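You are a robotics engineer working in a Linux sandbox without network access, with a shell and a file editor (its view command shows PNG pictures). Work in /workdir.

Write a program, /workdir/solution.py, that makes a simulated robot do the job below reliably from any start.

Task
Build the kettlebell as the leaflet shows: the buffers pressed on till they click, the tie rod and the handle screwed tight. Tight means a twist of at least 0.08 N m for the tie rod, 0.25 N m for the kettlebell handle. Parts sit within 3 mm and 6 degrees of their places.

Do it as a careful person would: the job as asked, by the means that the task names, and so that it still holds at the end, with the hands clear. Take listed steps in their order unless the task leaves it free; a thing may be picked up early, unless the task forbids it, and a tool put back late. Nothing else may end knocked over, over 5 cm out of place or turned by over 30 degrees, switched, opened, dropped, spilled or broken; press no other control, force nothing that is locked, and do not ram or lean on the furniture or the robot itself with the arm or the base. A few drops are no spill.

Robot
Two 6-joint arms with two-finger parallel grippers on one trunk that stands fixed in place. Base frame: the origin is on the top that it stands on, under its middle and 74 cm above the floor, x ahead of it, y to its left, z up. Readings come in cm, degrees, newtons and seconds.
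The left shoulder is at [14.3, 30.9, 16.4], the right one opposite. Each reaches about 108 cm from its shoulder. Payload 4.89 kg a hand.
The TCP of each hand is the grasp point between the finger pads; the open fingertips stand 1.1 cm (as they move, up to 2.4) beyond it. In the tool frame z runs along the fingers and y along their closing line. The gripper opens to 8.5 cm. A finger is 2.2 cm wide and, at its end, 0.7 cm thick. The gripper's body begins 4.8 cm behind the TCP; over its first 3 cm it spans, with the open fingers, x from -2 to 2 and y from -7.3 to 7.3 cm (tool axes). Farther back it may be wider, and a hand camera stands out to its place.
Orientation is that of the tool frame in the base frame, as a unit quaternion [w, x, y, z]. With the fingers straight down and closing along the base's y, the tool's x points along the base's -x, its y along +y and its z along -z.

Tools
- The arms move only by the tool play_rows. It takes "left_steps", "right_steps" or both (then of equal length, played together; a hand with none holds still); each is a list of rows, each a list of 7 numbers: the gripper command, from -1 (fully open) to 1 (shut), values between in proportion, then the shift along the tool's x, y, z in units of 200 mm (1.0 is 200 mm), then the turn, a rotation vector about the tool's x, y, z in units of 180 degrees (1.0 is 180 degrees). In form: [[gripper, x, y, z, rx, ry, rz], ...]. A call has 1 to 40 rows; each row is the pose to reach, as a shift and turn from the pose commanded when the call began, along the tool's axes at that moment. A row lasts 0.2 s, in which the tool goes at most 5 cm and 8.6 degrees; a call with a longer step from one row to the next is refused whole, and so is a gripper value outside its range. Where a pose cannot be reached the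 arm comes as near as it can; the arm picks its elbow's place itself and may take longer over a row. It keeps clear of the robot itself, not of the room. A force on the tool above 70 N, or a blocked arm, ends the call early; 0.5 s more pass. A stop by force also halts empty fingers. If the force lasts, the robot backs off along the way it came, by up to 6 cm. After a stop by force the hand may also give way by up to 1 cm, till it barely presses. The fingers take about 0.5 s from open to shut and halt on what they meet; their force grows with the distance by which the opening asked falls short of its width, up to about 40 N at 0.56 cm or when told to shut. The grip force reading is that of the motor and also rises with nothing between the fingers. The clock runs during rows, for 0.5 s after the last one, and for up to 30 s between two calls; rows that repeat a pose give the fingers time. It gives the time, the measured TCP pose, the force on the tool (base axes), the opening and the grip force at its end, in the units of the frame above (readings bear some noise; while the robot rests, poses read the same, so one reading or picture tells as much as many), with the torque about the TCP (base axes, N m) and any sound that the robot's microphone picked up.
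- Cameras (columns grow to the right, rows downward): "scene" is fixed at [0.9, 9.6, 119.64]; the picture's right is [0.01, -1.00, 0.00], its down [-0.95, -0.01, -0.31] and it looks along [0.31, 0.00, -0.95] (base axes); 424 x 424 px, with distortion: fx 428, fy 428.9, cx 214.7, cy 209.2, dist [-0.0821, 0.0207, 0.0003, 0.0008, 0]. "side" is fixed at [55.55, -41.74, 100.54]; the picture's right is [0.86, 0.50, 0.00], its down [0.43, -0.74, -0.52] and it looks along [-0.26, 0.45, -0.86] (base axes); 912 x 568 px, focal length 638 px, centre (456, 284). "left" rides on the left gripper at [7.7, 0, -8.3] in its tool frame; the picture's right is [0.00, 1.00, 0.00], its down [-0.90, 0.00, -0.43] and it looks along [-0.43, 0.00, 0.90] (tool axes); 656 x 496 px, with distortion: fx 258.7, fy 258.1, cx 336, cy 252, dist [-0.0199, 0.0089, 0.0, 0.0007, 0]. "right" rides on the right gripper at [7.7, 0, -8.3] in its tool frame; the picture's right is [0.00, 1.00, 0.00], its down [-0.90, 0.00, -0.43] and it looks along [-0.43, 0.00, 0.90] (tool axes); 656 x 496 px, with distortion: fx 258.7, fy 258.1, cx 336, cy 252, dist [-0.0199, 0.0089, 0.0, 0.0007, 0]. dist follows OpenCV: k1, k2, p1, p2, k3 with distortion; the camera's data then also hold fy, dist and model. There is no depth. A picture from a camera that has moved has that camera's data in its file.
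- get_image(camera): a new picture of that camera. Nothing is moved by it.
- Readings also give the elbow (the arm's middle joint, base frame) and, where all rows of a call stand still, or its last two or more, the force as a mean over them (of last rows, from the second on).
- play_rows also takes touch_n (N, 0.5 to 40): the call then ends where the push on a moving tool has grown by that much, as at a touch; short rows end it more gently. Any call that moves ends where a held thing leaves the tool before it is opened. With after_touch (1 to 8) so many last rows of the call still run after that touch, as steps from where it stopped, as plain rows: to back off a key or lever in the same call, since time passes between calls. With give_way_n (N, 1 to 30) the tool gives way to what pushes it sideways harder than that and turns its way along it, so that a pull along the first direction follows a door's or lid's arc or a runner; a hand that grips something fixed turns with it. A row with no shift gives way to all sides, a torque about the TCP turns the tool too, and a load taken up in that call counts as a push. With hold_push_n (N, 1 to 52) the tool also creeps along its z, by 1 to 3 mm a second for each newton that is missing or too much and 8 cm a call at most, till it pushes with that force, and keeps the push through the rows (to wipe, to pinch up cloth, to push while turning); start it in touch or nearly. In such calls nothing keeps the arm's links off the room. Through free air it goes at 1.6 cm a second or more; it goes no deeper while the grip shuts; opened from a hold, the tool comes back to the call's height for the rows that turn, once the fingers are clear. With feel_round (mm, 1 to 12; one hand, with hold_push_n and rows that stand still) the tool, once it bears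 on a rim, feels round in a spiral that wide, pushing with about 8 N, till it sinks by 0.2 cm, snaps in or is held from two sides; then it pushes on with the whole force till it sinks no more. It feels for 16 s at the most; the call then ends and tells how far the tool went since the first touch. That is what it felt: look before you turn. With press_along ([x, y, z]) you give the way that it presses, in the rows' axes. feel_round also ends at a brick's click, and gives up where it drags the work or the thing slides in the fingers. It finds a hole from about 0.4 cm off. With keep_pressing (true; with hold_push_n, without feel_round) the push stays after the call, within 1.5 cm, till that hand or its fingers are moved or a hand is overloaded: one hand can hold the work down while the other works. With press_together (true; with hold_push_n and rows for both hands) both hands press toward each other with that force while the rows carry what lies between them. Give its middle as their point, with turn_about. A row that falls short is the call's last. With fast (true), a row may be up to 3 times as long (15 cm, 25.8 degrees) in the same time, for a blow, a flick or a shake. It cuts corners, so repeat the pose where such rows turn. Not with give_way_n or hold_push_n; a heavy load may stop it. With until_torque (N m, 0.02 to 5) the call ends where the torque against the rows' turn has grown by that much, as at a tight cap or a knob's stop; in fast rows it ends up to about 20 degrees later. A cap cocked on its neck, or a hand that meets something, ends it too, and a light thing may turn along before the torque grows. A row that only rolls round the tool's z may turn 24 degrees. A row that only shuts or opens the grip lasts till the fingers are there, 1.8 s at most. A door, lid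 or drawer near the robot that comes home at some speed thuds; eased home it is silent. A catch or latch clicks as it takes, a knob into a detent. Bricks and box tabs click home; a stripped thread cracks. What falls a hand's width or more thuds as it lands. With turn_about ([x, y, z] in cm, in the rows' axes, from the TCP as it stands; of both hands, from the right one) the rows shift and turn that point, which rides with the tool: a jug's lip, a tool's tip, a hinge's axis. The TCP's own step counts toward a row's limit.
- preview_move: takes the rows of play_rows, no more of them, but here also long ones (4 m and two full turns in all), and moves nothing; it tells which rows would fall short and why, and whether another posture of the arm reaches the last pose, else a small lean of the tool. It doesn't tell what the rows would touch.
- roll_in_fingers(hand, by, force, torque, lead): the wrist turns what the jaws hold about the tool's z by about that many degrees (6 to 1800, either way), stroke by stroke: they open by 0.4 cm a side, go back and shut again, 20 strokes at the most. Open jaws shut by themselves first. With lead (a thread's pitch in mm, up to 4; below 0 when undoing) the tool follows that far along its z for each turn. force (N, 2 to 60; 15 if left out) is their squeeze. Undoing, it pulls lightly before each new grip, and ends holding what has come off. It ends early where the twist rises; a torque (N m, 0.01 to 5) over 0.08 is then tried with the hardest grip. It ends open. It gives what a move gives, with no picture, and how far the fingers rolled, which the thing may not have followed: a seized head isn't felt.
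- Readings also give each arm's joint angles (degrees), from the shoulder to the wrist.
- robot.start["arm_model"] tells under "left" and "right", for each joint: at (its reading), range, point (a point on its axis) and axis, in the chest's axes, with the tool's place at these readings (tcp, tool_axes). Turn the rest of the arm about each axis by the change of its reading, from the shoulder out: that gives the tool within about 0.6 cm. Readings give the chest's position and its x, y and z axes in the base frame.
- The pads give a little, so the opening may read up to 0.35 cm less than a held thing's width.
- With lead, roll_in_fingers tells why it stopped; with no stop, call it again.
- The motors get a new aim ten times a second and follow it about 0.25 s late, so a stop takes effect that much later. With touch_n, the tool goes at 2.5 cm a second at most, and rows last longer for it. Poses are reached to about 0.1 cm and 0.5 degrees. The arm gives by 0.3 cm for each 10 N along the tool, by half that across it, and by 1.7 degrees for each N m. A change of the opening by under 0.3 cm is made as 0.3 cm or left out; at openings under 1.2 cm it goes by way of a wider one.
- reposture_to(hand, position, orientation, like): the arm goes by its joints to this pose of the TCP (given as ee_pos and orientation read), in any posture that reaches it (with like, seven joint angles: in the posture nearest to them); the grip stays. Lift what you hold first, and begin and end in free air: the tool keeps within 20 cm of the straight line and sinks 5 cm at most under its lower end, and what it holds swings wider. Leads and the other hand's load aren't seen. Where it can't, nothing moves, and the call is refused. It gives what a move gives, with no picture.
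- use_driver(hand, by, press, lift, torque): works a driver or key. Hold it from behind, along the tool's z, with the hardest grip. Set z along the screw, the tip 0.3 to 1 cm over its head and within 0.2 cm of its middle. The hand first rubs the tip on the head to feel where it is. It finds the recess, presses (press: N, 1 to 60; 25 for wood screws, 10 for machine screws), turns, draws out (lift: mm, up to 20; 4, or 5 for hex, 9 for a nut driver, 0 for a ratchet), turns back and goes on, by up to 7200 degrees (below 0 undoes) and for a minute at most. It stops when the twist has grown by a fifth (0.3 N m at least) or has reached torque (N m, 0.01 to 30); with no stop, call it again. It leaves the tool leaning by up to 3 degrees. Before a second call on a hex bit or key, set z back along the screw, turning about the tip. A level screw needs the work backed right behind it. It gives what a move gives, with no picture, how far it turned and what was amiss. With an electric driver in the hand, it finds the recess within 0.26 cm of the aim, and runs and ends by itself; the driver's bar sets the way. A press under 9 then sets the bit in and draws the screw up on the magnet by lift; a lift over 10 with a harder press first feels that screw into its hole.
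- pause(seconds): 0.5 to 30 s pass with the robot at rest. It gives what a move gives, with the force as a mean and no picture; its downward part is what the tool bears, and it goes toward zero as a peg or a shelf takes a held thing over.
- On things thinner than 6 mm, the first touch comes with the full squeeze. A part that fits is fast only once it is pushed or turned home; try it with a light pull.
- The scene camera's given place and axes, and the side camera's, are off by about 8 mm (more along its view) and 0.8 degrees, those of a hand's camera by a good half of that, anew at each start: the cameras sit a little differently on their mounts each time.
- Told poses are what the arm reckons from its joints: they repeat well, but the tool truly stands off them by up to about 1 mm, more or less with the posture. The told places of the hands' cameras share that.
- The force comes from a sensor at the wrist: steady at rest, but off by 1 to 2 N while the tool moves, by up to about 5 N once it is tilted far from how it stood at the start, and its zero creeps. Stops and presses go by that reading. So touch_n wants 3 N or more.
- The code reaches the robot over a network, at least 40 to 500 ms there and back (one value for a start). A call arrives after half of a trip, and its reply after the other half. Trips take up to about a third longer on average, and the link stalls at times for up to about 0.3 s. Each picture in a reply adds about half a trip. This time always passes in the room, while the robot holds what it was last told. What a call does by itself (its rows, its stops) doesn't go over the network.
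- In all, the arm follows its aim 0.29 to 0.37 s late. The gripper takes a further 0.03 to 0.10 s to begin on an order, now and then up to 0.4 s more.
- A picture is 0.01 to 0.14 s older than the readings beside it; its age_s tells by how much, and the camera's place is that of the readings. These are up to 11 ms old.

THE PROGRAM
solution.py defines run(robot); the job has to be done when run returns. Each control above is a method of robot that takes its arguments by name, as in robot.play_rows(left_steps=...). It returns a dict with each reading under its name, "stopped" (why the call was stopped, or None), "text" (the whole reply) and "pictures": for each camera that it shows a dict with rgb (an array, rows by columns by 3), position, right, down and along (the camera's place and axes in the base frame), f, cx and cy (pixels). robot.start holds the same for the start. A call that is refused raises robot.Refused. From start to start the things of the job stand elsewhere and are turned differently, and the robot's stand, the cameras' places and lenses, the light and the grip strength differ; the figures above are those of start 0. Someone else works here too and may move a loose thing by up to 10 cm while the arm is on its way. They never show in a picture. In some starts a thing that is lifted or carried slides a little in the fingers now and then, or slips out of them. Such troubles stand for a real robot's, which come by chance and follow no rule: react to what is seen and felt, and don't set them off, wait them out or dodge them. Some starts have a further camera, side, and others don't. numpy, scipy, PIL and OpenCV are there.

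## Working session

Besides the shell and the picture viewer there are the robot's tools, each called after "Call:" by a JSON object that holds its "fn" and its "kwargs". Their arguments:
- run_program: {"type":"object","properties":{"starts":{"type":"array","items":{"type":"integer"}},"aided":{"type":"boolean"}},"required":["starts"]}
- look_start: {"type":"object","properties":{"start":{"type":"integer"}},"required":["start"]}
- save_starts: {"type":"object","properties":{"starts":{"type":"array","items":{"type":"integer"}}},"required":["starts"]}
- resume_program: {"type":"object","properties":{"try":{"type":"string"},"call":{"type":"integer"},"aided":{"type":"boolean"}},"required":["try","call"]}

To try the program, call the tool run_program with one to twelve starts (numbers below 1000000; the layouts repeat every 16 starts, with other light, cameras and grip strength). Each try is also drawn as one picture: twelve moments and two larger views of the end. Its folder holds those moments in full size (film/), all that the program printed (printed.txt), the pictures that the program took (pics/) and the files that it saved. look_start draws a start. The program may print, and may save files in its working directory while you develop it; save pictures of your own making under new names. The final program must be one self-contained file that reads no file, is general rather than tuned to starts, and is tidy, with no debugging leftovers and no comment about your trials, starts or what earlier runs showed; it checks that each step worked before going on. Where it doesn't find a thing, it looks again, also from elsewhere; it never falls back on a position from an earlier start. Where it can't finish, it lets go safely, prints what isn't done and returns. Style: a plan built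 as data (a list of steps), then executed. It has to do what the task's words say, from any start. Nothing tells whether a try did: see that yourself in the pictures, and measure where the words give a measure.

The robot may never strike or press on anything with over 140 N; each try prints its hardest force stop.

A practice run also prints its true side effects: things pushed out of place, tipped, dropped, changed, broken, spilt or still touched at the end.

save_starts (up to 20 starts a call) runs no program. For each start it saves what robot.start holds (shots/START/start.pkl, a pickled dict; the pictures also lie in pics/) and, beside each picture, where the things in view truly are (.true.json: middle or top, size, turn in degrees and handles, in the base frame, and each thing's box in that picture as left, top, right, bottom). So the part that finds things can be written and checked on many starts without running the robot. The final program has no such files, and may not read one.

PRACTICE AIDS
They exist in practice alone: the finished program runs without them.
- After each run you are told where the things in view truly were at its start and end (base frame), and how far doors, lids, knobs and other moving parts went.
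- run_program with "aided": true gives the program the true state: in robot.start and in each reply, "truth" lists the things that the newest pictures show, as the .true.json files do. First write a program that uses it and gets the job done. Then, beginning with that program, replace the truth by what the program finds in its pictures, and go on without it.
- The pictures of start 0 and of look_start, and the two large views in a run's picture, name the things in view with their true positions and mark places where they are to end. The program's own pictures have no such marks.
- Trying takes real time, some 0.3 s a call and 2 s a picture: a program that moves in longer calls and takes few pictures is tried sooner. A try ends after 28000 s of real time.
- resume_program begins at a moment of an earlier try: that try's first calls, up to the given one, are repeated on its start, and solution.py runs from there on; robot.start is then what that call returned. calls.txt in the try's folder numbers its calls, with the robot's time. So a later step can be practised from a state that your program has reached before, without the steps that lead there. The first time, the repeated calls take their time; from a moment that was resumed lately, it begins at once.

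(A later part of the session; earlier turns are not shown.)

Call:
{"fn": "run_program", "kwargs": {"starts": [79,84,85,86,87,88,89,90,91,92,93,94]}}

```text
start 79: the program ran to its end; ended at 1310 s after 635 calls; force stops 0; side effects: none; picture: runs/044_start79/film.png
truly, at the start (base frame, cm): kettlebell base middle [35.3, 10.7, 3.3], turned -90.0 degrees; weight carrier middle [40.2, 29.4, 2.8], turned -65.0 degrees; steel weight middle [37.2, 52.2, 3.8], turned -65.0 degrees; steel weight middle [15.4, 30.6, 3.8], turned 79.0 degrees; steel weight middle [29.4, 60.2, 3.8], turned -169.0 degrees; steel weight middle [44.1, 58.8, 3.8], turned 51.0 degrees; steel weight middle [48.7, 43.0, 3.8], turned -50.0 degrees; steel weight middle [28.6, 23.3, 3.8], turned 119.0 degrees; top shell middle [43.6, -24.4, 5.0], turned 122.0 degrees; rubber buffer middle [21.9, 40.1, 0.6], turned -145.0 degrees; rubber buffer middle [37.1, -5.6, 0.6], turned 81.0 degrees; rubber buffer middle [45.4, -2.3, 0.6], turned -164.0 degrees; rubber buffer middle [25.8, -1.3, 0.6], turned -145.0 degrees; rubber buffer middle [23.5, 5.0, 0.6], turned -17.0 degrees; rubber buffer middle [13.0, 8.7, 0.6], turned 37.0 degrees; tie rod middle [30.5, -3.5, 8.2], turned -90.0 degrees
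truly, at the end (base frame, cm): kettlebell base middle [35.4, 10.7, 3.3], turned -91.0 degrees; weight carrier middle [35.4, 10.8, 5.2], turned -90.0 degrees; steel weight middle [31.8, 12.8, 6.2], turned 179.0 degrees; steel weight middle [31.8, 8.7, 6.2], turned 117.0 degrees; steel weight middle [35.3, 6.7, 6.2], turned 56.0 degrees; steel weight middle [38.9, 12.8, 6.2], turned -135.0 degrees; steel weight middle [35.4, 14.9, 6.2], turned -166.0 degrees; top shell middle [35.4, 10.8, 10.9], turned 121.0 degrees; rubber buffer middle [35.3, 6.7, 9.9], turned -84.0 degrees; rubber buffer middle [31.8, 8.7, 9.9], turned 170.0 degrees; rubber buffer middle [38.9, 12.8, 9.9], turned 137.0 degrees; rubber buffer middle [38.9, 8.7, 9.9], turned 150.0 degrees; rubber buffer middle [31.8, 12.8, 9.9], turned -18.0 degrees; rubber buffer middle [35.4, 14.9, 9.9], turned 35.0 degrees; tie rod middle [35.4, 10.7, 9.2], turned -87.0 degrees; kettlebell handle middle [35.4, 10.7, 21.5], turned 132.0 degrees
Trying again: the part slipped out of the fingers
Trying again: the buffer has moved a little
Trying again: the fingers missed the buffer
The kettlebell is built.
calls 635 cpu 46

start 84: the program ran to its end; ended at 1116 s after 534 calls; force stops 0; side effects: none; picture: runs/044_start84/film.png
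truly, at the start (base frame, cm): kettlebell base middle [39.9, 8.2, 3.3], turned -98.0 degrees; weight carrier middle [29.0, 40.7, 2.8], turned 97.0 degrees; steel weight middle [52.3, 40.6, 3.8], turned -36.0 degrees; steel weight middle [18.6, 28.0, 3.8], turned 150.0 degrees; steel weight middle [37.9, 54.7, 3.8], turned 38.0 degrees; steel weight middle [52.8, 52.6, 3.8], turned -158.0 degrees; steel weight middle [26.5, 14.2, 3.8], turned 142.0 degrees; steel weight middle [24.7, 2.1, 3.8], turned -12.0 degrees; top shell middle [33.7, -17.9, 5.0], turned -178.0 degrees; rubber buffer middle [3.5, 7.5, 0.6], turned 101.0 degrees; rubber buffer middle [14.9, -14.5, 0.6], turned 179.0 degrees; rubber buffer middle [46.0, -4.8, 0.6], turned -124.0 degrees; rubber buffer middle [27.9, 28.7, 0.6], turned -86.0 degrees; rubber buffer middle [14.6, 5.6, 0.6], turned 166.0 degrees; rubber buffer middle [19.4, -21.9, 0.6], turned 176.0 degrees; tie rod middle [30.5, -3.5, 8.2], turned -90.0 degrees
truly, at the end (base frame, cm): kettlebell base middle [40.0, 8.2, 3.3], turned -98.0 degrees; steel weight middle [36.7, 10.8, 6.2], turned -28.0 degrees; steel weight middle [40.5, 12.3, 6.2], turned 141.0 degrees; steel weight middle [36.1, 6.7, 6.2], turned 75.0 degrees; steel weight middle [43.8, 9.8, 6.2], turned 43.0 degrees; steel weight middle [43.2, 5.7, 6.2], turned -50.0 degrees; top shell middle [40.0, 8.3, 10.9], turned 142.0 degrees; rubber buffer middle [43.2, 5.7, 9.9], turned -58.0 degrees; rubber buffer middle [40.5, 12.3, 9.9], turned 171.0 degrees; rubber buffer middle [39.4, 4.2, 9.9], turned -93.0 degrees; rubber buffer middle [43.8, 9.8, 9.9], turned -33.0 degrees; rubber buffer middle [36.1, 6.7, 9.9], turned -157.0 degrees; rubber buffer middle [36.7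, 10.8, 9.9], turned -107.0 degrees; tie rod middle [40.0, 8.2, 9.2], turned -113.0 degrees; kettlebell handle middle [40.0, 8.2, 21.5], turned -151.0 degrees; leaflet middle [60.6, 10.5, 13.3], turned -90.0 degrees
The kettlebell is built.
calls 534 cpu 31

start 85: the program ran to its end; ended at 764 s after 330 calls; force stops 0; side effects: kb slug2 is still touched; picture: runs/044_start85/film.png
truly, at the start (base frame, cm): kettlebell base middle [34.8, -2.5, 3.3], turned -2.0 degrees; weight carrier middle [38.3, 18.0, 2.8], turned 16.0 degrees; steel weight middle [52.5, 32.8, 3.8], turned 100.0 degrees; steel weight middle [17.5, 6.4, 3.8], turned 102.0 degrees; steel weight middle [46.2, 49.1, 3.8], turned -21.0 degrees; steel weight middle [38.9, 43.7, 3.8], turned 102.0 degrees; steel weight middle [34.3, 35.2, 3.8], turned 171.0 degrees; steel weight middle [23.0, -22.0, 3.8], turned -112.0 degrees; top shell middle [41.5, -25.0, 5.0], turned -90.0 degrees; rubber buffer middle [15.6, 26.3, 0.6], turned 89.0 degrees; rubber buffer middle [5.5, 8.2, 0.6], turned 7.0 degrees; rubber buffer middle [22.4, -1.3, 0.6], turned 103.0 degrees; rubber buffer middle [15.6, -25.0, 0.6], turned -134.0 degrees; rubber buffer middle [19.2, -9.2, 0.6], turned 112.0 degrees; rubber buffer middle [23.3, -34.7, 0.6], turned -79.0 degrees; tie rod middle [30.5, -13.5, 8.2], turned -90.0 degrees
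truly, at the end (base frame, cm): kettlebell base middle [34.8, -2.5, 3.3], turned -2.0 degrees; weight carrier middle [34.9, -2.5, 5.2], turned -1.0 degrees; steel weight middle [36.9, 1.0, 6.2], turned -22.0 degrees; steel weight middle [32.9, 1.1, 6.2], turned 129.0 degrees; steel weight middle [45.7, -53.5, 11.7], turned -92.0 degrees; steel weight middle [32.8, -6.1, 6.2], turned 71.0 degrees; steel weight middle [30.8, -2.4, 6.2], turned 79.0 degrees; steel weight middle [38.9, -2.6, 6.2], turned -23.0 degrees; top shell middle [41.5, -25.0, 5.0], turned -90.0 degrees; rubber buffer middle [15.6, 26.3, 0.6], turned 89.0 degrees; rubber buffer middle [5.5, 8.2, 0.6], turned 7.0 degrees; rubber buffer middle [22.4, -1.3, 0.6], turned 103.0 degrees; rubber buffer middle [15.6, -25.0, 0.6], turned -134.0 degrees; rubber buffer middle [19.2, -9.2, 0.6], turned 112.0 degrees; rubber buffer middle [23.3, -34.7, 0.6], turned -79.0 degrees; tie rod middle [30.5, -13.5, 8.2], turned -87.0 degrees
Trying again: the part slipped out of the fingers
Trying again: the weight has moved a little
Trying again: the weight has moved a little
Trying again: the weight has moved a little
Trying again: the weight is the other way round
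Trying again: the part slipped out of the fingers
Trying again: there is no room for the weight
Trying again: there is no room for the weight
Trying again: there is no room for the weight
Trying again: there is no room for the weight
Trying again: there is no room for the weight
Trying again: there is no room for the weight
Trying again: there is no room for the weight
Trying again: there is no room for the weight
Trying again: there is no room for the weight
Trying again: there is no room for the weight
Stopped: there is no room for the weight. Not done: put weight 6 into the carrier; press buffer 1 on its weight; press buffer 2 on its weight; press buffer 3 on its weight; press buffer 4 on its weight; press buffer 5 on its weight; press buffer 6 on its weight; stand the tie rod in the carrier; screw the tie rod tight; put on the top shell; start the handle on the thread; screw the handle tight; take the hands clear
Trying again: there is no room for the weight
Trying again: there is no room for the weight
Trying again: there is no room for the weight
Trying again: there is no place to put the weight down
Trying again: there is no place to put the weight down
Trying again: there is no place to put the weight down
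Trying again: there is no place to put the weight down
Trying again: there is no place to put the weight down
Trying again: there is no place to put the weight down
Trying again: there is no place to put the weight down
Trying again: there is no place to put the weight down
Trying again: there is no place to put the weight down
Trying again: there is no place to put the weight down
Trying again: there is no place to put the weight down
Trying again: there is no place to put the weight down
Trying again: there is no place to put the weight down
calls 330 cpu 51

start 86: the program ran to its end; ended at 1273 s after 598 calls; force stops 0; side effects: none; picture: runs/044_start86/film.png
truly, at the start (base frame, cm): kettlebell base middle [29.4, -7.2, 3.3], turned -91.0 degrees; weight carrier middle [31.6, 10.6, 2.8], turned -180.0 degrees; steel weight middle [18.6, 38.9, 3.8], turned -122.0 degrees; steel weight middle [11.4, -4.4, 3.8], turned -88.0 degrees; steel weight middle [47.5, 22.3, 3.8], turned 156.0 degrees; steel weight middle [21.7, 24.2, 3.8], turned -64.0 degrees; steel weight middle [10.6, 29.3, 3.8], turned -113.0 degrees; steel weight middle [18.0, 9.0, 3.8], turned 160.0 degrees; top shell middle [36.5, -30.0, 5.0], turned -90.0 degrees; rubber buffer middle [9.1, 8.7, 0.6], turned 61.0 degrees; rubber buffer middle [18.2, -20.6, 0.6], turned 51.0 degrees; rubber buffer middle [17.8, -5.4, 0.6], turned -167.0 degrees; rubber buffer middle [0.1, -19.8, 0.6], turned 54.0 degrees; rubber buffer middle [17.9, -25.7, 0.6], turned -141.0 degrees; rubber buffer middle [5.9, -19.2, 0.6], turned -77.0 degrees; tie rod middle [25.5, -18.5, 8.2], turned -90.0 degrees
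truly, at the end (base frame, cm): kettlebell base middle [29.9, -7.0, 3.3], turned -99.0 degrees; weight carrier middle [29.9, -7.0, 5.2], turned 141.0 degrees; steel weight middle [33.1, -9.6, 6.2], turned 140.0 degrees; steel weight middle [26.1, -8.5, 6.2], turned -110.0 degrees; steel weight middle [26.7, -4.4, 6.2], turned 118.0 degrees; steel weight middle [33.7, -5.5, 6.2], turned 92.0 degrees; top shell middle [29.9, -7.0, 10.9], turned -98.0 degrees; rubber buffer middle [29.3, -11.1, 9.9], turned 39.0 degrees; rubber buffer middle [26.7, -4.4, 9.9], turned 148.0 degrees; rubber buffer middle [33.1, -9.6, 9.9], turned -130.0 degrees; rubber buffer middle [26.1, -8.5, 9.9], turned -54.0 degrees; rubber buffer middle [33.7, -5.5, 9.9], turned -120.0 degrees; rubber buffer middle [30.5, -2.9, 9.9], turned -108.0 degrees; tie rod middle [29.9, -7.0, 9.2], turned -80.0 degrees; kettlebell handle middle [29.9, -7.0, 21.5], turned 108.0 degrees
The kettlebell is built.
calls 598 cpu 51

start 87: the program ran to its end; ended at 1294 s after 544 calls; force stops 0; side effects: none; picture: runs/044_start87/film.png
truly, at the start (base frame, cm): kettlebell base middle [27.6, -5.6, 3.3], turned -85.0 degrees; weight carrier middle [26.2, 19.1, 2.8], turned -170.0 degrees; steel weight middle [20.7, 30.6, 3.8], turned -20.0 degrees; steel weight middle [11.6, 27.7, 3.8], turned -93.0 degrees; steel weight middle [33.4, 7.0, 3.8], turned 179.0 degrees; steel weight middle [51.7, 21.9, 3.8], turned 155.0 degrees; steel weight middle [47.6, 36.8, 3.8], turned 75.0 degrees; steel weight middle [9.6, 7.7, 3.8], turned 160.0 degrees; top shell middle [35.4, -30.6, 5.0], turned -96.0 degrees; rubber buffer middle [15.4, 8.0, 0.6], turned -166.0 degrees; rubber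 buffer middle [41.2, -17.1, 0.6], turned -167.0 degrees; rubber buffer middle [8.6, 17.7, 0.6], turned -77.0 degrees; rubber buffer middle [41.2, -0.8, 0.6], turned -152.0 degrees; rubber buffer middle [1.4, -12.9, 0.6], turned 147.0 degrees; rubber buffer middle [23.1, -35.8, 0.6], turned -66.0 degrees; tie rod middle [25.5, -18.5, 8.2], turned -90.0 degrees
truly, at the end (base frame, cm): kettlebell base middle [27.6, -5.7, 3.3], turned -85.0 degrees; weight carrier middle [27.6, -5.7, 5.2], turned 155.0 degrees; steel weight middle [27.3, -1.6, 6.2], turned -28.0 degrees; steel weight middle [31.3, -7.5, 6.2], turned 167.0 degrees; steel weight middle [30.9, -3.4, 6.2], turned 94.0 degrees; steel weight middle [27.9, -9.8, 6.2], turned 71.0 degrees; steel weight middle [23.9, -3.9, 6.2], turned 156.0 degrees; top shell middle [27.6, -5.6, 10.9], turned -91.0 degrees; rubber buffer middle [30.9, -3.4, 9.9], turned -129.0 degrees; rubber buffer middle [24.2, -8.0, 9.9], turned -71.0 degrees; rubber buffer middle [27.3, -1.6, 9.9], turned -25.0 degrees; rubber buffer middle [31.3, -7.5, 9.9], turned 107.0 degrees; rubber buffer middle [23.9, -3.9, 9.9], turned -15.0 degrees; rubber buffer middle [27.9, -9.8, 9.9], turned -121.0 degrees; tie rod middle [27.6, -5.7, 9.2], turned -66.0 degrees; kettlebell handle middle [27.6, -5.7, 21.5], turned 112.0 degrees
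The kettlebell is built.
calls 544 cpu 42

start 88: the program ran to its end; ended at 1093 s after 521 calls; force stops 0; side effects: none; picture: runs/044_start88/film.png
truly, at the start (base frame, cm): kettlebell base middle [33.8, 0.7, 3.3], turned 22.0 degrees; weight carrier middle [41.5, 19.9, 2.8], turned -91.0 degrees; steel weight middle [16.9, 9.6, 3.8], turned 31.0 degrees; steel weight middle [35.8, 36.5, 3.8], turned 43.0 degrees; steel weight middle [36.2, 30.2, 3.8], turned 125.0 degrees; steel weight middle [32.2, 42.9, 3.8], turned -132.0 degrees; steel weight middle [30.6, 20.6, 3.8], turned 125.0 degrees; steel weight middle [13.4, -1.8, 3.8], turned 164.0 degrees; top shell middle [40.3, -24.4, 5.0], turned -89.0 degrees; rubber buffer middle [16.7, 16.8, 0.6], turned -76.0 degrees; rubber buffer middle [25.1, -17.9, 0.6], turned 134.0 degrees; rubber buffer middle [27.9, -24.8, 0.6], turned -73.0 degrees; rubber buffer middle [7.8, -2.0, 0.6], turned 122.0 degrees; rubber buffer middle [27.8, 15.2, 0.6], turned 111.0 degrees; rubber buffer middle [9.9, -9.9, 0.6], turned -1.0 degrees; tie rod middle [30.5, -13.5, 8.2], turned -90.0 degrees
truly, at the end (base frame, cm): kettlebell base middle [33.8, 0.7, 3.3], turned 22.0 degrees; weight carrier middle [33.8, 0.8, 5.2], turned -98.0 degrees; steel weight middle [30.0, -0.8, 6.2], turned -36.0 degrees; steel weight middle [30.5, 3.2, 6.2], turned 5.0 degrees; steel weight middle [34.3, 4.8, 6.2], turned 12.0 degrees; steel weight middle [33.2, -3.3, 6.2], turned 145.0 degrees; steel weight middle [37.6, 2.3, 6.2], turned -164.0 degrees; steel weight middle [37.0, -1.8, 6.2], turned -142.0 degrees; top shell middle [33.8, 0.8, 10.9], turned -86.0 degrees; rubber buffer middle [30.5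, 3.2, 9.9], turned -23.0 degrees; rubber buffer middle [34.3, 4.8, 9.9], turned -81.0 degrees; rubber buffer middle [37.0, -1.8, 9.9], turned -99.0 degrees; rubber buffer middle [37.6, 2.3, 9.9], turned 149.0 degrees; rubber buffer middle [30.0, -0.8, 9.9], turned 51.0 degrees; kettlebell handle middle [33.8, 0.7, 21.5], turned 117.0 degrees
The kettlebell is built.
calls 521 cpu 31

start 89: the program ran to its end; ended at 1331 s after 547 calls; force stops 0; side effects: none; picture: runs/044_start89/film.png
truly, at the start (base frame, cm): kettlebell base middle [34.1, -0.5, 3.3], turned -167.0 degrees; weight carrier middle [39.1, 20.4, 2.8], turned -95.0 degrees; steel weight middle [30.2, 32.9, 3.8], turned -140.0 degrees; steel weight middle [40.8, 43.4, 3.8], turned -20.0 degrees; steel weight middle [44.4, 35.1, 3.8], turned 68.0 degrees; steel weight middle [10.0, 16.4, 3.8], turned 54.0 degrees; steel weight middle [25.4, 40.7, 3.8], turned -52.0 degrees; steel weight middle [19.1, 10.7, 3.8], turned 179.0 degrees; top shell middle [41.5, -25.0, 5.0], turned -90.0 degrees; rubber buffer middle [47.8, 9.7, 0.6], turned -66.0 degrees; rubber buffer middle [37.9, -13.5, 0.6], turned -59.0 degrees; rubber buffer middle [14.1, -30.4, 0.6], turned 32.0 degrees; rubber buffer middle [28.9, 15.8, 0.6], turned -42.0 degrees; rubber buffer middle [20.3, -3.7, 0.6], turned 93.0 degrees; rubber buffer middle [24.6, -24.1, 0.6], turned -7.0 degrees; tie rod middle [30.5, -13.5, 8.2], turned -90.0 degrees
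truly, at the end (base frame, cm): kettlebell base middle [34.1, -0.5, 3.3], turned -167.0 degrees; weight carrier middle [34.1, -0.5, 5.2], turned -107.0 degrees; steel weight middle [30.1, -1.4, 6.2], turned 129.0 degrees; steel weight middle [32.9, -4.4, 6.2], turned -37.0 degrees; steel weight middle [38.1, 0.4, 6.2], turned -49.0 degrees; steel weight middle [31.3, 2.5, 6.2], turned 98.0 degrees; steel weight middle [36.9, -3.5, 6.2], turned -9.0 degrees; steel weight middle [35.3, 3.4, 6.2], turned 164.0 degrees; top shell middle [34.0, -0.5, 10.9], turned -76.0 degrees; rubber buffer middle [30.1, -1.4, 9.9], turned -146.0 degrees; rubber buffer middle [32.9, -4.4, 9.9], turned -32.0 degrees; rubber buffer middle [36.9, -3.5, 9.9], turned 131.0 degrees; rubber buffer middle [38.1, 0.4, 9.9], turned 17.0 degrees; rubber buffer middle [31.3, 2.5, 9.9], turned 99.0 degrees; rubber buffer middle [35.3, 3.4, 9.9], turned -29.0 degrees; tie rod middle [34.1, -0.5, 9.2], turned -77.0 degrees
Trying again: the arm fell short
The kettlebell is built.
calls 547 cpu 33

start 90: the program ran to its end; ended at 1292 s after 585 calls; force stops 0; side effects: none; picture: runs/044_start90/film.png
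truly, at the start (base frame, cm): kettlebell base middle [28.6, -3.3, 3.3], turned 17.0 degrees; weight carrier middle [37.9, 15.5, 2.8], turned -83.0 degrees; steel weight middle [20.7, 34.2, 3.8], turned 56.0 degrees; steel weight middle [22.5, 11.9, 3.8], turned 92.0 degrees; steel weight middle [41.8, 25.7, 3.8], turned 90.0 degrees; steel weight middle [30.1, 39.9, 3.8], turned -140.0 degrees; steel weight middle [28.3, 29.9, 3.8], turned -32.0 degrees; steel weight middle [15.8, 24.0, 3.8], turned -19.0 degrees; top shell middle [36.3, -28.6, 5.0], turned -90.0 degrees; rubber buffer middle [41.7, -14.4, 0.6], turned -88.0 degrees; rubber buffer middle [11.8, 6.7, 0.6], turned -46.0 degrees; rubber buffer middle [17.4, -21.7, 0.6], turned -161.0 degrees; rubber buffer middle [9.2, -18.5, 0.6], turned 116.0 degrees; rubber buffer middle [20.5, -29.7, 0.6], turned -66.0 degrees; rubber buffer middle [27.1, -45.1, 0.6], turned 140.0 degrees; tie rod middle [25.5, -18.5, 8.2], turned -90.0 degrees
truly, at the end (base frame, cm): kettlebell base middle [28.6, -3.3, 3.3], turned 17.0 degrees; weight carrier middle [28.7, -3.3, 5.2], turned -103.0 degrees; steel weight middle [31.6, -6.1, 6.2], turned 19.0 degrees; steel weight middle [29.6, 0.7, 6.2], turned 81.0 degrees; steel weight middle [32.6, -2.1, 6.2], turned 5.0 degrees; steel weight middle [27.7, -7.3, 6.2], turned -45.0 degrees; steel weight middle [24.7, -4.5, 6.2], turned -116.0 degrees; steel weight middle [25.7, -0.5, 6.2], turned 33.0 degrees; top shell middle [28.7, -3.3, 10.9], turned -73.0 degrees; rubber buffer middle [24.7, -4.5, 9.9], turned -2.0 degrees; rubber buffer middle [25.7, -0.5, 9.9], turned -66.0 degrees; rubber buffer middle [29.6, 0.7, 9.9], turned -170.0 degrees; rubber buffer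 middle [27.7, -7.3, 9.9], turned 172.0 degrees; tie rod middle [28.6, -3.3, 9.2], turned -88.0 degrees; kettlebell handle middle [28.6, -3.3, 21.5], turned 115.0 degrees
Trying again: the part slipped out of the fingers
Trying again: the part slipped out of the fingers
The kettlebell is built.
calls 585 cpu 47

start 91: the program ran to its end; ended at 1079 s after 520 calls; force stops 0; side effects: none; picture: runs/044_start91/film.png
truly, at the start (base frame, cm): kettlebell base middle [34.4, 11.2, 3.3], turned 175.0 degrees; weight carrier middle [28.5, 31.2, 2.8], turned -73.0 degrees; steel weight middle [16.3, 51.1, 3.8], turned -110.0 degrees; steel weight middle [35.4, 44.0, 3.8], turned 52.0 degrees; steel weight middle [32.7, 58.6, 3.8], turned -125.0 degrees; steel weight middle [32.0, 49.8, 3.8], turned -95.0 degrees; steel weight middle [51.5, 43.7, 3.8], turned 173.0 degrees; steel weight middle [23.0, -4.5, 3.8], turned 90.0 degrees; top shell middle [43.8, -32.4, 5.0], turned 112.0 degrees; rubber buffer middle [12.7, 10.9, 0.6], turned -158.0 degrees; rubber buffer middle [45.5, -10.4, 0.6], turned -176.0 degrees; rubber buffer middle [17.4, 29.5, 0.6], turned -152.0 degrees; rubber buffer middle [40.9, -7.8, 0.6], turned 11.0 degrees; rubber buffer middle [37.3, -0.7, 0.6], turned 72.0 degrees; rubber buffer middle [48.1, 5.0, 0.6], turned -30.0 degrees; tie rod middle [30.5, -3.5, 8.2], turned -90.0 degrees
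truly, at the end (base frame, cm): kettlebell base middle [34.5, 11.2, 3.3], turned 175.0 degrees; weight carrier middle [34.5, 11.3, 5.2], turned -65.0 degrees; steel weight middle [32.7, 14.9, 6.2], turned -54.0 degrees; steel weight middle [36.8, 14.6, 6.2], turned 81.0 degrees; steel weight middle [36.2, 7.6, 6.2], turned 55.0 degrees; top shell middle [34.4, 11.3, 10.9], turned -116.0 degrees; rubber buffer middle [36.8, 14.6, 9.9], turned 151.0 degrees; rubber buffer middle [32.7, 14.9, 9.9], turned -142.0 degrees; rubber buffer middle [32.1, 7.9, 9.9], turned 111.0 degrees; rubber buffer middle [36.2, 7.6, 9.9], turned 22.0 degrees; rubber buffer middle [38.6, 10.9, 9.9], turned 41.0 degrees; tie rod middle [34.5, 11.2, 9.2], turned -92.0 degrees; kettlebell handle middle [34.5, 11.2, 21.5], turned -15.0 degrees
The kettlebell is built.
calls 520 cpu 34

start 92: the program ran to its end; ended at 1147 s after 565 calls; force stops 0; side effects: none; picture: runs/044_start92/film.png
truly, at the start (base frame, cm): kettlebell base middle [41.0, -5.6, 3.3], turned -90.0 degrees; weight carrier middle [48.6, 31.1, 2.8], turned -175.0 degrees; steel weight middle [19.1, 36.2, 3.8], turned -160.0 degrees; steel weight middle [26.7, 44.4, 3.8], turned 172.0 degrees; steel weight middle [24.8, 18.4, 3.8], turned -21.0 degrees; steel weight middle [34.1, 33.0, 3.8], turned 57.0 degrees; steel weight middle [24.3, 11.0, 3.8], turned -54.0 degrees; steel weight middle [27.8, -1.4, 3.8], turned 108.0 degrees; top shell middle [41.5, -30.0, 5.0], turned -90.0 degrees; rubber buffer middle [25.1, -9.6, 0.6], turned 7.0 degrees; rubber buffer middle [25.0, -24.3, 0.6], turned -103.0 degrees; rubber buffer middle [25.7, 3.9, 0.6], turned -100.0 degrees; rubber buffer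 middle [31.1, 8.0, 0.6], turned 10.0 degrees; rubber buffer middle [40.7, -46.1, 0.6], turned -161.0 degrees; rubber buffer middle [17.6, -3.3, 0.6], turned -109.0 degrees; tie rod middle [30.5, -18.5, 8.2], turned -90.0 degrees
truly, at the end (base frame, cm): kettlebell base middle [40.9, -5.6, 3.3], turned -91.0 degrees; weight carrier middle [40.9, -5.6, 5.2], turned 150.0 degrees; steel weight middle [44.4, -7.7, 6.2], turned 107.0 degrees; steel weight middle [40.9, -9.7, 6.2], turned 81.0 degrees; steel weight middle [37.4, -3.6, 6.2], turned 27.0 degrees; steel weight middle [37.4, -7.7, 6.2], turned -2.0 degrees; steel weight middle [40.9, -1.5, 6.2], turned -111.0 degrees; steel weight middle [44.5, -3.6, 6.2], turned 53.0 degrees; top shell middle [40.9, -5.7, 10.9], turned -90.0 degrees; rubber buffer middle [37.4, -7.7, 9.9], turned 68.0 degrees; rubber buffer middle [44.4, -7.7, 9.9], turned -132.0 degrees; rubber buffer middle [44.5, -3.6, 9.9], turned -64.0 degrees; rubber buffer middle [40.9, -1.5, 9.9], turned 25.0 degrees; rubber buffer middle [40.9, -9.7, 9.9], turned -39.0 degrees; rubber buffer middle [37.4, -3.6, 9.9], turned -94.0 degrees; tie rod middle [40.9, -5.6, 9.2], turned -77.0 degrees
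Trying again: the part slipped out of the fingers
The kettlebell is built.
calls 565 cpu 44

start 93: the program ran to its end; ended at 1267 s after 550 calls; force stops 0; side effects: none; picture: runs/044_start93/film.png
truly, at the start (base frame, cm): kettlebell base middle [31.1, 3.6, 3.3], turned 89.0 degrees; weight carrier middle [40.0, 21.1, 2.8], turned 86.0 degrees; steel weight middle [42.9, 32.6, 3.8], turned 114.0 degrees; steel weight middle [52.6, 44.7, 3.8], turned -104.0 degrees; steel weight middle [35.4, 39.2, 3.8], turned -33.0 degrees; steel weight middle [28.0, 17.7, 3.8], turned -145.0 degrees; steel weight middle [25.9, 39.0, 3.8], turned 96.0 degrees; steel weight middle [16.3, 16.7, 3.8], turned 134.0 degrees; top shell middle [41.5, -25.0, 5.0], turned -90.0 degrees; rubber buffer middle [29.2, 31.5, 0.6], turned -7.0 degrees; rubber buffer middle [17.4, 6.6, 0.6], turned -90.0 degrees; rubber buffer middle [6.4, -16.3, 0.6], turned -156.0 degrees; rubber buffer middle [23.2, -8.2, 0.6], turned -101.0 degrees; rubber buffer middle [22.8, -15.0, 0.6], turned -25.0 degrees; rubber buffer middle [44.3, 1.7, 0.6], turned -155.0 degrees; tie rod middle [30.5, -13.5, 8.2], turned -90.0 degrees
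truly, at the end (base frame, cm): kettlebell base middle [31.1, 3.6, 3.3], turned 89.0 degrees; weight carrier middle [31.0, 3.7, 5.2], turned 89.0 degrees; steel weight middle [31.1, 7.7, 6.2], turned -6.0 degrees; steel weight middle [34.6, 1.5, 6.2], turned -163.0 degrees; steel weight middle [27.5, 5.7, 6.2], turned -151.0 degrees; steel weight middle [34.6, 5.6, 6.2], turned -81.0 degrees; steel weight middle [31.0, -0.5, 6.2], turned 98.0 degrees; steel weight middle [27.5, 1.6, 6.2], turned 75.0 degrees; top shell middle [31.0, 3.6, 10.9], turned -31.0 degrees; rubber buffer middle [34.6, 5.6, 9.9], turned -65.0 degrees; rubber buffer middle [31.1, 7.7, 9.9], turned -37.0 degrees; rubber buffer middle [34.6, 1.5, 9.9], turned 51.0 degrees; rubber buffer middle [27.5, 5.7, 9.9], turned -56.0 degrees; rubber buffer middle [27.5, 1.6, 9.9], turned 36.0 degrees; rubber buffer middle [31.0, -0.5, 9.9], turned 175.0 degrees; tie rod middle [31.1, 3.6, 9.2], turned -72.0 degrees
The kettlebell is built.
calls 550 cpu 39

start 94: the program ran to its end; ended at 1167 s after 563 calls; force stops 0; side effects: none; picture: runs/044_start94/film.png
truly, at the start (base frame, cm): kettlebell base middle [37.3, -3.2, 3.3], turned 177.0 degrees; weight carrier middle [34.0, 16.7, 2.8], turned 12.0 degrees; steel weight middle [36.7, 42.9, 3.8], turned 151.0 degrees; steel weight middle [34.9, 33.4, 3.8], turned 157.0 degrees; steel weight middle [26.5, 31.5, 3.8], turned 10.0 degrees; steel weight middle [48.1, 22.5, 3.8], turned 171.0 degrees; steel weight middle [9.1, 9.8, 3.8], turned -2.0 degrees; steel weight middle [22.5, -18.3, 3.8], turned -130.0 degrees; top shell middle [41.5, -30.0, 5.0], turned -90.0 degrees; rubber buffer middle [17.7, 8.8, 0.6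], turned -87.0 degrees; rubber buffer middle [36.7, -15.0, 0.6], turned 108.0 degrees; rubber buffer middle [15.2, 2.8, 0.6], turned -123.0 degrees; rubber buffer middle [27.9, -38.7, 0.6], turned -111.0 degrees; rubber buffer middle [13.3, -11.1, 0.6], turned 119.0 degrees; rubber buffer middle [34.6, -42.3, 0.6], turned -34.0 degrees; tie rod middle [30.5, -18.5, 8.2], turned -90.0 degrees
truly, at the end (base frame, cm): kettlebell base middle [37.3, -3.2, 3.3], turned 177.0 degrees; weight carrier middle [37.3, -3.2, 5.2], turned -2.0 degrees; steel weight middle [39.2, -6.8, 6.2], turned 136.0 degrees; steel weight middle [39.5, 0.3, 6.2], turned 124.0 degrees; steel weight middle [35.4, 0.5, 6.2], turned -18.0 degrees; steel weight middle [35.0, -6.6, 6.2], turned 56.0 degrees; top shell middle [37.2, -3.1, 10.9], turned -3.0 degrees; rubber buffer middle [41.4, -3.4, 9.9], turned -75.0 degrees; rubber buffer middle [39.2, -6.8, 9.9], turned 130.0 degrees; rubber buffer middle [33.2, -2.9, 9.9], turned -22.0 degrees; rubber buffer middle [39.5, 0.3, 9.9], turned -171.0 degrees; rubber buffer middle [35.4, 0.5, 9.9], turned -54.0 degrees; tie rod middle [37.3, -3.2, 9.2], turned -86.0 degrees; kettlebell handle middle [37.3, -3.2, 21.5], turned -26.0 degrees; leaflet middle [61.3, -4.4, 13.3], turned -90.0 degrees
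Trying again: the shell is not where it was
Trying again: the arm fell short
The kettlebell is built.
calls 563 cpu 38
```

```bash
cd /workdir && n=$(grep -n "insert_weight (5" runs/044_start85/log.txt | cut -d: -f1) && tail -n +$n runs/044_start85/log.txt | grep -v "adjust x" | cut -c1-210 | head -190
```

```text
===== insert_weight (5,) call 179
> bring weight [ 2.05 -3.55  2.4 ] [300, 480] f
  #180 t395 L 16r  [45.36 46.04 18.88] y75.0 l14.9 w4.0 F[-0.2  0.2  0. ] T[-0.02 -0.02  0.  ]  
  > take left weight<[46.19 49.06  0.  ] yaw 0.0 lean 0.0> rank 15 False
    #182 t397 L 2r  [45.38 46.03 18.88] y74.9 l15.0 w5.62 F[-0.6  0.  -0.3] T[ 0.01 -0.07 -0.02]  
    > refind left weight<[46.19 49.06  0.  ] yaw 0.0 lean 0.0> rank 15
      #183 LOOK v49 left
      settle [-0.03  0.05  0.  ] 0.63
      =  weight<[46.17 49.11  0.  ] yaw 0.0 lean 0.0> (0.0s)
    #184 t399 L 2r  [45.38 46.03 18.88] y74.9 l15.0 w5.62 F[-0.6  0.2 -0.4] T[ 0.01 -0.07 -0.03]  
    #185 t405 L 7r {'touch_n': 5} [46.21 48.94  7.92] y74.9 l15.0 w5.62 F[-0.3  0.5  0. ] T[-0.06 -0.04 -0.01]  
    > inspect left weight<[46.17 49.11  0.  ] yaw 0.0 lean 0.0> rank 15
      #186 LOOK v50 left
      settle [ 0.06 -0.04  0.  ] 0.55
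    #187 t408 L 2r  [46.19 48.94  7.94] y74.9 l14.9 w3.35 F[-1.  -0.3  0.1] T[-0.13 -0.08 -0.02]  
    #188 t410 L 6r  [45.37 46.09 18.88] y74.9 l15.0 w3.35 F[-0.1  0.7 -5. ] T[-0.11  0.    0.  ]  
  > put_down left []
    #189 t417 L 4r  [45.91 33.9  18.91] y59.9 l15.0 w3.35 F[-0.4  0.5 -4.7] T[-0.09 -0.03 -0.02]  
    #191 t422 L 6r {'touch_n': 8} [45.94 33.87  9.99] y59.9 l15.0 w3.35 F[-0.1  0.6 -4.6] T[-0.1  -0.01  0.  ]  
    #192 t425 L 9r {'touch_n': 4} [45.96 33.85  7.96] y59.9 l15.0 w3.35 F[-0.5  0.  -1.5] T[-0.03 -0.07  0.  ]  
    #193 t427 L 2r  [45.97 33.86  7.85] y59.9 l15.0 w5.51 F[-0.5  0.4  0. ] T[-0.06 -0.05  0.  ]  
    #194 t430 L 6r  [44.46 31.42 18.96] y59.9 l15.0 w5.51 F[-0.1  1.   0.1] T[-0.13  0.02 -0.03]  
    =   (4.9s)
  #195 t431 L 3r  [46.04 33.99 18.75] y60.3 l0.1 w5.51 F[ 0.2 -0.4  0.3] T[0.07 0.02 0.02]  
  > take left weight<[46. 34.  0.] yaw -14.9 lean 0.0> rank 0 False
    #197 t433 L 2r  [46.03 33.98 18.74] y60.3 l0.3 w5.51 F[ 0.2 -0.3  0.3] T[0.05 0.02 0.02]  
    > refind left weight<[46. 34.  0.] yaw -14.9 lean 0.0> rank 0
      #198 LOOK v51 left
      settle [ 0.08 -0.01  0.  ] 0.58
      =  weight<[46.08 33.99  0.  ] yaw -14.9 lean 0.0> (0.0s)
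    #199 t436 L 2r  [46.13 34.01 18.66] y60.3 l0.3 w5.51 F[ 0.3 -0.2  0.3] T[0.03 0.02 0.02]  
    #200 t442 L 7r {'touch_n': 5} [46.09 34.    7.76] y60.3 l0.3 w5.51 F[-0.2  0.2  0.4] T[-0.02 -0.03  0.03]  
    > inspect left weight<[46.08 33.99  0.  ] yaw -14.9 lean 0.0> rank 0
      #201 LOOK v52 left
      settle [ 0.01 -0.01  0.  ] 0.69
    #202 t445 L 2r  [46.11 33.98  7.76] y60.2 l0.1 w3.35 F[-0.9 -0.2  0.4] T[-0.01  0.03  0.01]  
    #203 t447 L 6r  [46.08 33.99 18.76] y60.3 l0.1 w3.35 F[ 0.1 -0.1 -4.9] T[0.02 0.03 0.01]  
  #204 t450 L 11r  [43.55  3.47 20.85] y35.3 l0.3 w0.0 F[ 0.1 -0.4  0.3] T[0.05 0.02 0.01] stopped in row 8 (left hand): the held thing left the tool; the comman ['heard: thud']
  ! Setback the part slipped out of the fingers
> recover the part slipped out of the fingers
  #205 t451 L 2r  [43.54  3.46 20.83] y35.3 l0.2 w1.48 F[ 0.1 -0.1  0.1] T[0.03 0.01 0.01]  
  > look_round [43.55  3.47 20.85]
    > looks_at [43.55  3.47 20.85]
      #206 t456 L 16r  [43.93  1.47 28.02] y-79.9 l0.1 w1.48 F[0.1 0.1 0. ] T[-0.01  0.01 -0.01]  
      #207 LOOK v53 left
      #208 t459 L 6r  [45.03  2.19 27.97] y-39.9 l0.1 w1.48 F[ 0.  -0.2 -0.1] T[ 0.05 -0.01  0.01]  
      #209 LOOK v54 left
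      #210 t464 L 17r  [43.87  5.4  28.02] y79.7 l0.3 w1.48 F[ 0.3 -0.1  0.1] T[ 0.03  0.04 -0.01]  
      #211 LOOK v55 left
      = [v53, v54, v55]  (0.3s)
    > scan [v53, v54, v55] [ 29.55 -10.53] [57.55 17.47]
      search weight [55.4 -8.5]0.35 [56.6 11.9]0.31 [42.2  5.4]0.44 [36.5 -4.9]0.25 [55.4  0. ]0.27 [39.5  5.3]0.54 [52.5 -5.4]0.22 [33.7  5.9]0.26 [52.2 -5.8]0.32 [32.3  6.8]0.25
      =  missing [] (3.5s)
    > scan [v53, v54, v55] [ 17.55 -22.53] [69.55 29.47]
      =  missing [] (0.0s)
    =   (3.9s)
  =   (3.9s)
> bring weight [ 2.05 -3.55  2.4 ] [300, 480] f
  #212 t472 L 8r  [46.46  6.49 13.02] y36.1 l30.1 w1.48 F[ 0.9 -2.3  0.4] T[ 0.3   0.06 -0.16]  
  > take left weight<[43.53 -0.23  1.69] yaw 36.0 lean 90.0> rank 217 False
    #214 t474 L 2r  [46.46  6.5  13.07] y36.1 l30.1 w8.53 F[ 1.  -2.5  0.5] T[ 0.33  0.06 -0.18]  
    > refind left weight<[43.53 -0.23  1.69] yaw 36.0 lean 90.0> rank 217
      #215 LOOK v56 left
      settle [0.97 0.9  0.  ] 0.52
      ! Setback the weight has moved a little
    ! Setback the weight has moved a little
  ! Setback the weight has moved a little
> recover the weight has moved a little
> bring weight [ 2.05 -3.55  2.4 ] [300, 480] f
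  #216 t477 L 3r  [44.75  5.32 12.99] y34.7 l15.1 w8.53 F[ 0.5 -1.4  0.3] T[ 0.19  0.05 -0.04]  
  > take left weight<[44.5   0.67  1.69] yaw 34.9 lean 90.0> rank 202 False
    #218 t479 L 2r  [44.75  5.31 12.98] y34.7 l15.2 w8.53 F[ 0.3 -1.2 -0.1] T[ 0.17  0.03 -0.03]  
    > refind left weight<[44.5   0.67  1.69] yaw 34.9 lean 90.0> rank 202
      #219 LOOK v57 left
      settle [-1.04 -0.84  0.  ] 0.55
      ! Setback the weight has moved a little
    ! Setback the weight has moved a little
  ! Setback the weight has moved a little
> recover the weight has moved a little
> bring weight [ 2.05 -3.55  2.4 ] [300, 480] f
  #220 t482 L 3r  [46.47  6.52 13.09] y35.0 l30.1 w8.53 F[ 0.4 -2.1  0.2] T[ 0.26  0.   -0.13]  
  > take left weight<[43.47 -0.17  1.69] yaw 35.2 lean 90.0> rank 217 False
    #222 t484 L 2r  [46.46  6.52 13.09] y35.0 l30.0 w8.53 F[ 0.7 -2.   0.5] T[ 0.25  0.02 -0.15]  
    > refind left weight<[43.47 -0.17  1.69] yaw 35.2 lean 90.0> rank 217
      #223 LOOK v58 left
      settle [0.88 1.2  0.  ] 0.44
      ! Setback the weight has moved a little
    ! Setback the weight has moved a little
  ! Setback the weight has moved a little
> recover the weight has moved a little
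> bring weight [ 2.05 -3.55  2.4 ] [300, 480] f
  #224 t487 L 3r  [44.58  5.68 13.03] y35.5 l15.2 w8.53 F[ 0.9 -1.2  0.2] T[ 0.18  0.1  -0.05]  
  > take left weight<[44.34  1.04  1.69] yaw 35.6 lean 90.0> rank 202 False
    #226 t489 L 2r  [44.58  5.69 13.02] y35.5 l15.2 w8.53 F[ 0.9 -1.1  0.2] T[ 0.15  0.11 -0.04]  
    > refind left weight<[44.34  1.04  1.69] yaw 35.6 lean 90.0> rank 202
      #227 LOOK v59 left
      settle [-0.06 -0.1   0.  ] 0.38
      ! Setback the weight is the other way round
    ! Setback the weight is the other way round
  ! Setback the weight is the other way round
> recover the weight is the other way round
> bring weight [ 2.05 -3.55  2.4 ] [300, 480] f
  #228 t492 L 2r  [44.8   5.22 12.93] y35.3 l15.0 w8.53 F[ 0.7 -0.8  0.3] T[ 0.12  0.06 -0.02]  
  > take left weight<[40.31  6.55  1.69] yaw 35.3 lean 90.0> rank 202 False
    #230 t494 L 2r  [44.8   5.23 12.93] y35.3 l15.0 w8.53 F[ 0.6 -1.   0.8] T[ 0.16  0.04 -0.04]  
    > refind left weight<[40.31  6.55  1.69] yaw 35.3 lean 90.0> rank 202
      #231 LOOK v60 left
      settle [ 0.24 -0.27  0.  ] 0.56
      =  weight<[40.55  6.28  1.69] yaw 34.6 lean 90.0> (0.2s)
    #232 t496 L 2r  [45.05  4.91 12.94] y34.8 l15.0 w8.53 F[ 0.3 -0.5  0. ] T[ 0.07  0.02 -0.01]  
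    #233 t502 L 7r {'touch_n': 5} [42.58  3.24  2.  ] y34.8 l15.0 w8.53 F[ 0.5 -1.   0.4] T[ 0.16  0.04 -0.01]  
    > inspect left weight<[40.55  6.28  1.69] yaw 34.6 lean 90.0> rank 202
      #234 LOOK v61 left
      settle [ 0.15 -0.07  0.  ] 0.31
    #235 t505 L 2r  [42.58  3.26  2.03] y34.8 l14.9 w7.49 F[ 0.8 -1.7  0.4] T[ 0.25  0.03 -0.04]  
    #236 t507 L 6r  [45.02  4.86 13.04] y34.8 l15.0 w7.49 F[ 0.6 -1.3 -5.3] T[ 0.17  0.07 -0.06]  
  > put_down left []
    #237 t512 L 5r  [38.11 17.79 13.01] y30.4 l14.7 w7.49 F[ 0.3 -1.4 -4.5] T[ 0.19  0.01 -0.04]  
    #239 t517 L 6r {'touch_n': 8} [38.09 17.7   4.02] y30.3 l14.7 w7.49 F[ 0.5 -1.3 -5. ] T[ 0.17  0.06 -0.03]  
    #240 t520 L 9r {'touch_n': 4} [38.07 17.77  2.03] y30.3 l14.7 w7.49 F[ 0.7 -1.  -3.5] T[ 0.17  0.04 -0.04] stopped in row 9 (left hand): the force on the tool changed by as much 
    #241 t522 L 2r  [38.06 17.77  2.03] y30.3 l14.7 w8.53 F[ 0.7 -1.1  0.5] T[ 0.18  0.06 -0.04]  
    #242 t524 L 6r  [40.58 19.21 13.04] y30.4 l14.7 w8.53 F[ 0.3 -1.2 -0.1] T[ 0.17  0.02 -0.05]  
  #243 t529 L 16r  [44.57  6.63 13.67] y120.2 l45.2 w8.53 F[-1.7 -0.3 -0.6] T[ 0.08 -0.13 -0.15]  
  > take left weight<[36.28 20.98  1.69] yaw 30.0 lean 90.0> rank 45 False
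    #245 t531 L 2r  [44.58  6.63 13.67] y120.1 l45.1 w5.65 F[-1.7 -0.5 -0.6] T[ 0.09 -0.11 -0.14]  
    > refind left weight<[36.28 20.98  1.69] yaw 30.0 lean 90.0> rank 45
      #246 LOOK v62 left
      settle [-0.71 -0.3   0.  ] 0.49
      =  weight<[35.57 20.68  1.69] yaw 30.1 lean 90.0> (0.2s)
    #247 t533 L 2r  [43.86  6.39 13.68] y120.1 l45.1 w5.65 F[-1.3 -0.5 -0.4] T[ 0.08 -0.07 -0.11]  
    #248 t541 L 9r {'touch_n': 5} [38.39 15.85  2.73] y120.1 l45.1 w5.65 F[-1.4 -1.  -0.3] T[ 0.12 -0.11 -0.15]  
    > inspect left weight<[35.57 20.68  1.69] yaw 30.1 lean 90.0> rank 45
      #249 LOOK v63 left
      settle [0.15 0.11 0.  ] 0.35
    #250 t544 L 2r  [38.38 15.84  2.73] y120.1 l45.1 w3.31 F[-1.8 -0.7 -0.3] T[ 0.   -0.21 -0.18]  
    #251 t546 L 8r  [43.27  7.5  12.39] y120.5 l44.9 w0.0 F[-1.9 -0.3 -0.6] T[ 0.07 -0.13 -0.17] stopped in row 7 (left hand): the held thing left the tool; the comman 
    ! Setback the part slipped out of the fingers
  ! Setback the part slipped out of the fingers
> recover the part slipped out of the fingers
  #252 t548 L 2r  [43.27  7.5  12.38] y120.5 l44.9 w1.48 F[-1.9 -0.4 -0.4] T[ 0.07 -0.14 -0.17]  
  #253 t551 L 6r  [47.22  0.58 20.41] y120.5 l44.9 w1.48 F[-1.9 -0.4 -0.8] T[ 0.1  -0.13 -0.16]  
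  > look_round [43.27  7.5  12.39]
    > looks_at [43.27  7.5  12.39]
      #254 t554 L 12r  [41.17 18.69 59.9 ] y149.6 l0.2 w1.48 F[ 0.2 -0.3 -0.3] T[0.06 0.02 0.02]  
      #255 t559 R 16r  [43.61  5.57 28.03] y-79.7 l0.3 w4.0 F[ 0.9 -0.6  0.2] T[0.08 0.11 0.02]  
      #256 LOOK v64 right
      #257 t562 R 7r  [44.76  6.26 27.95] y-40.2 l0.3 w4.0 F[0.4 0.3 0.1] T[-0.05  0.04  0.01]  
      #258 LOOK v65 right
      #259 t566 R 8r  [ 53.01 -15.55  41.4 ] y-64.2 l0.4 w4.0 F[-0.2 -0.5 -0.2] T[ 0.05 -0.01  0.  ]  
      #260 t569 L 9r  [42.93  9.51 27.98] y99.9 l0.2 w1.48 F[ 0.5 -0.3  0.1] T[0.07 0.08 0.  ]  
      #261 LOOK v66 left
      = [v64, v65, v66]  (0.3s)
    > scan [v64, v65, v66] [29.27 -6.5 ] [57.27 21.5 ]
      search weight [37.1 -5.7]0.47 [56.9 11.6]0.28 [57.1 -4.5]0.38 [52.8 -5. ]0.36 [55.9 -0.1]0.34 [31.8 11.3]0.66 [36.1  6.4]0.33 [40.3  5.4]0.30 [52.1 -5.7]0.27
      =  missing [] (3.7s)
    > scan [v64, v65, v66] [ 17.27 -18.5 ] [69.27 33.5 ]
      =  missing [] (0.0s)
    =   (4.0s)
  =   (4.1s)
> bring weight [ 2.05 -3.55  2.4 ] [300, 480] f
  #262 t576 L 7r  [43.53 28.64 40.01] y125.3 l0.0 w1.48 F[ 0.1 -0.5  0.1] T[ 0.09 -0.01  0.  ]  
  #263 t580 R 12r  [32.29 10.4  13.59] y-61.2 l0.1 w4.0 F[ 0.8 -0.2 -0.1] T[0.03 0.1  0.02]  
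  > take right weight<[31.83 11.33  1.69] yaw 29.1 lean 90.0> rank 190 False
    #265 t582 R 2r  [32.31 10.39 13.6 ] y-60.7 l0.0 w5.62 F[ 0.5 -0.4 -0.5] T[0.06 0.05 0.02]  
    > refind right weight<[31.83 11.33  1.69] yaw 29.1 lean 90.0> rank 190
      #266 LOOK v67 right
      settle [-0.04 -0.04  0.  ] 0.47
      =  weight<[31.79 11.29  1.69] yaw 29.6 lean 90.0> (0.2s)
    #267 t584 R 2r  [32.31 10.39 13.6 ] y-60.3 l0.0 w5.62 F[ 0.6 -0.9 -0.3] T[0.13 0.07 0.01]  
    #268 t590 R 7r {'touch_n': 5} [32.24 10.4   2.57] y-60.3 l0.0 w5.62 F[-0.1 -0.1 -0.2] T[ 0.02 -0.01  0.02]  
    > inspect right weight<[31.79 11.29  1.69] yaw 29.6 lean 90.0> rank 190
      #269 LOOK v68 right
      settle [-0.03 -0.03  0.  ] 0.29
    #270 t593 R 2r  [32.23 10.39  2.58] y-60.3 l0.1 w3.31 F[ 0.  -0.4  0.9] T[-0.19 -0.07  0.03]  
    #271 t596 R 6r  [32.29 10.43 13.6 ] y-60.3 l0.1 w3.31 F[ 0.8 -0.4 -5. ] T[0.14 0.14 0.  ]  
  > put_down right []
    #272 t600 L 5r  [58.35 28.59 41.33] y125.3 l0.1 w1.48 F[ 0.2 -0.1 -0.5] T[0.02 0.02 0.  ]  
    #273 t602 R 5r  [31.9  19.25 13.57] y-29.8 l0.4 w3.31 F[ 0.5  0.2 -4.9] T[0.03 0.13 0.01]  
    #275 t607 R 6r {'touch_n': 8} [31.88 19.25  5.96] y-29.8 l0.2 w3.31 F[ 0.5  0.3 -4. ] T[0.01 0.15 0.02] stopped in row 5 (right hand): the force on the tool changed by as muc 
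    ! Setback there is no room for the weight
  ! Setback there is no room for the weight
> recover there is no room for the weight
  #276 t609 R 5r  [31.88 19.23 13.99] y-29.8 l0.2 w3.31 F[ 0.1 -0.1 -5.4] T[0.04 0.09 0.01]  
  > put_down right
    #277 t613 L 5r  [53.11 15.51 41.36] y110.4 l0.1 w1.48 F[ 0.6  0.1 -0.2] T[0.   0.08 0.  ]  
    #278 t616 R 5r  [27.53 33.98 13.58] y0.2 l0.2 w3.31 F[ 0.6 -0.3 -4.7] T[0.05 0.17 0.01]  
    #280 t620 R 6r {'touch_n': 8} [27.57 33.95  5.99] y0.2 l0.2 w3.31 F[ 0.4 -0.2 -4.7] T[0.05 0.16 0.02] stopped in row 5 (right hand): the force on the tool changed by as muc 
    ! Setback there is no room for the weight
  ! Setback there is no room for the weight
> recover there is no room for the weight
```

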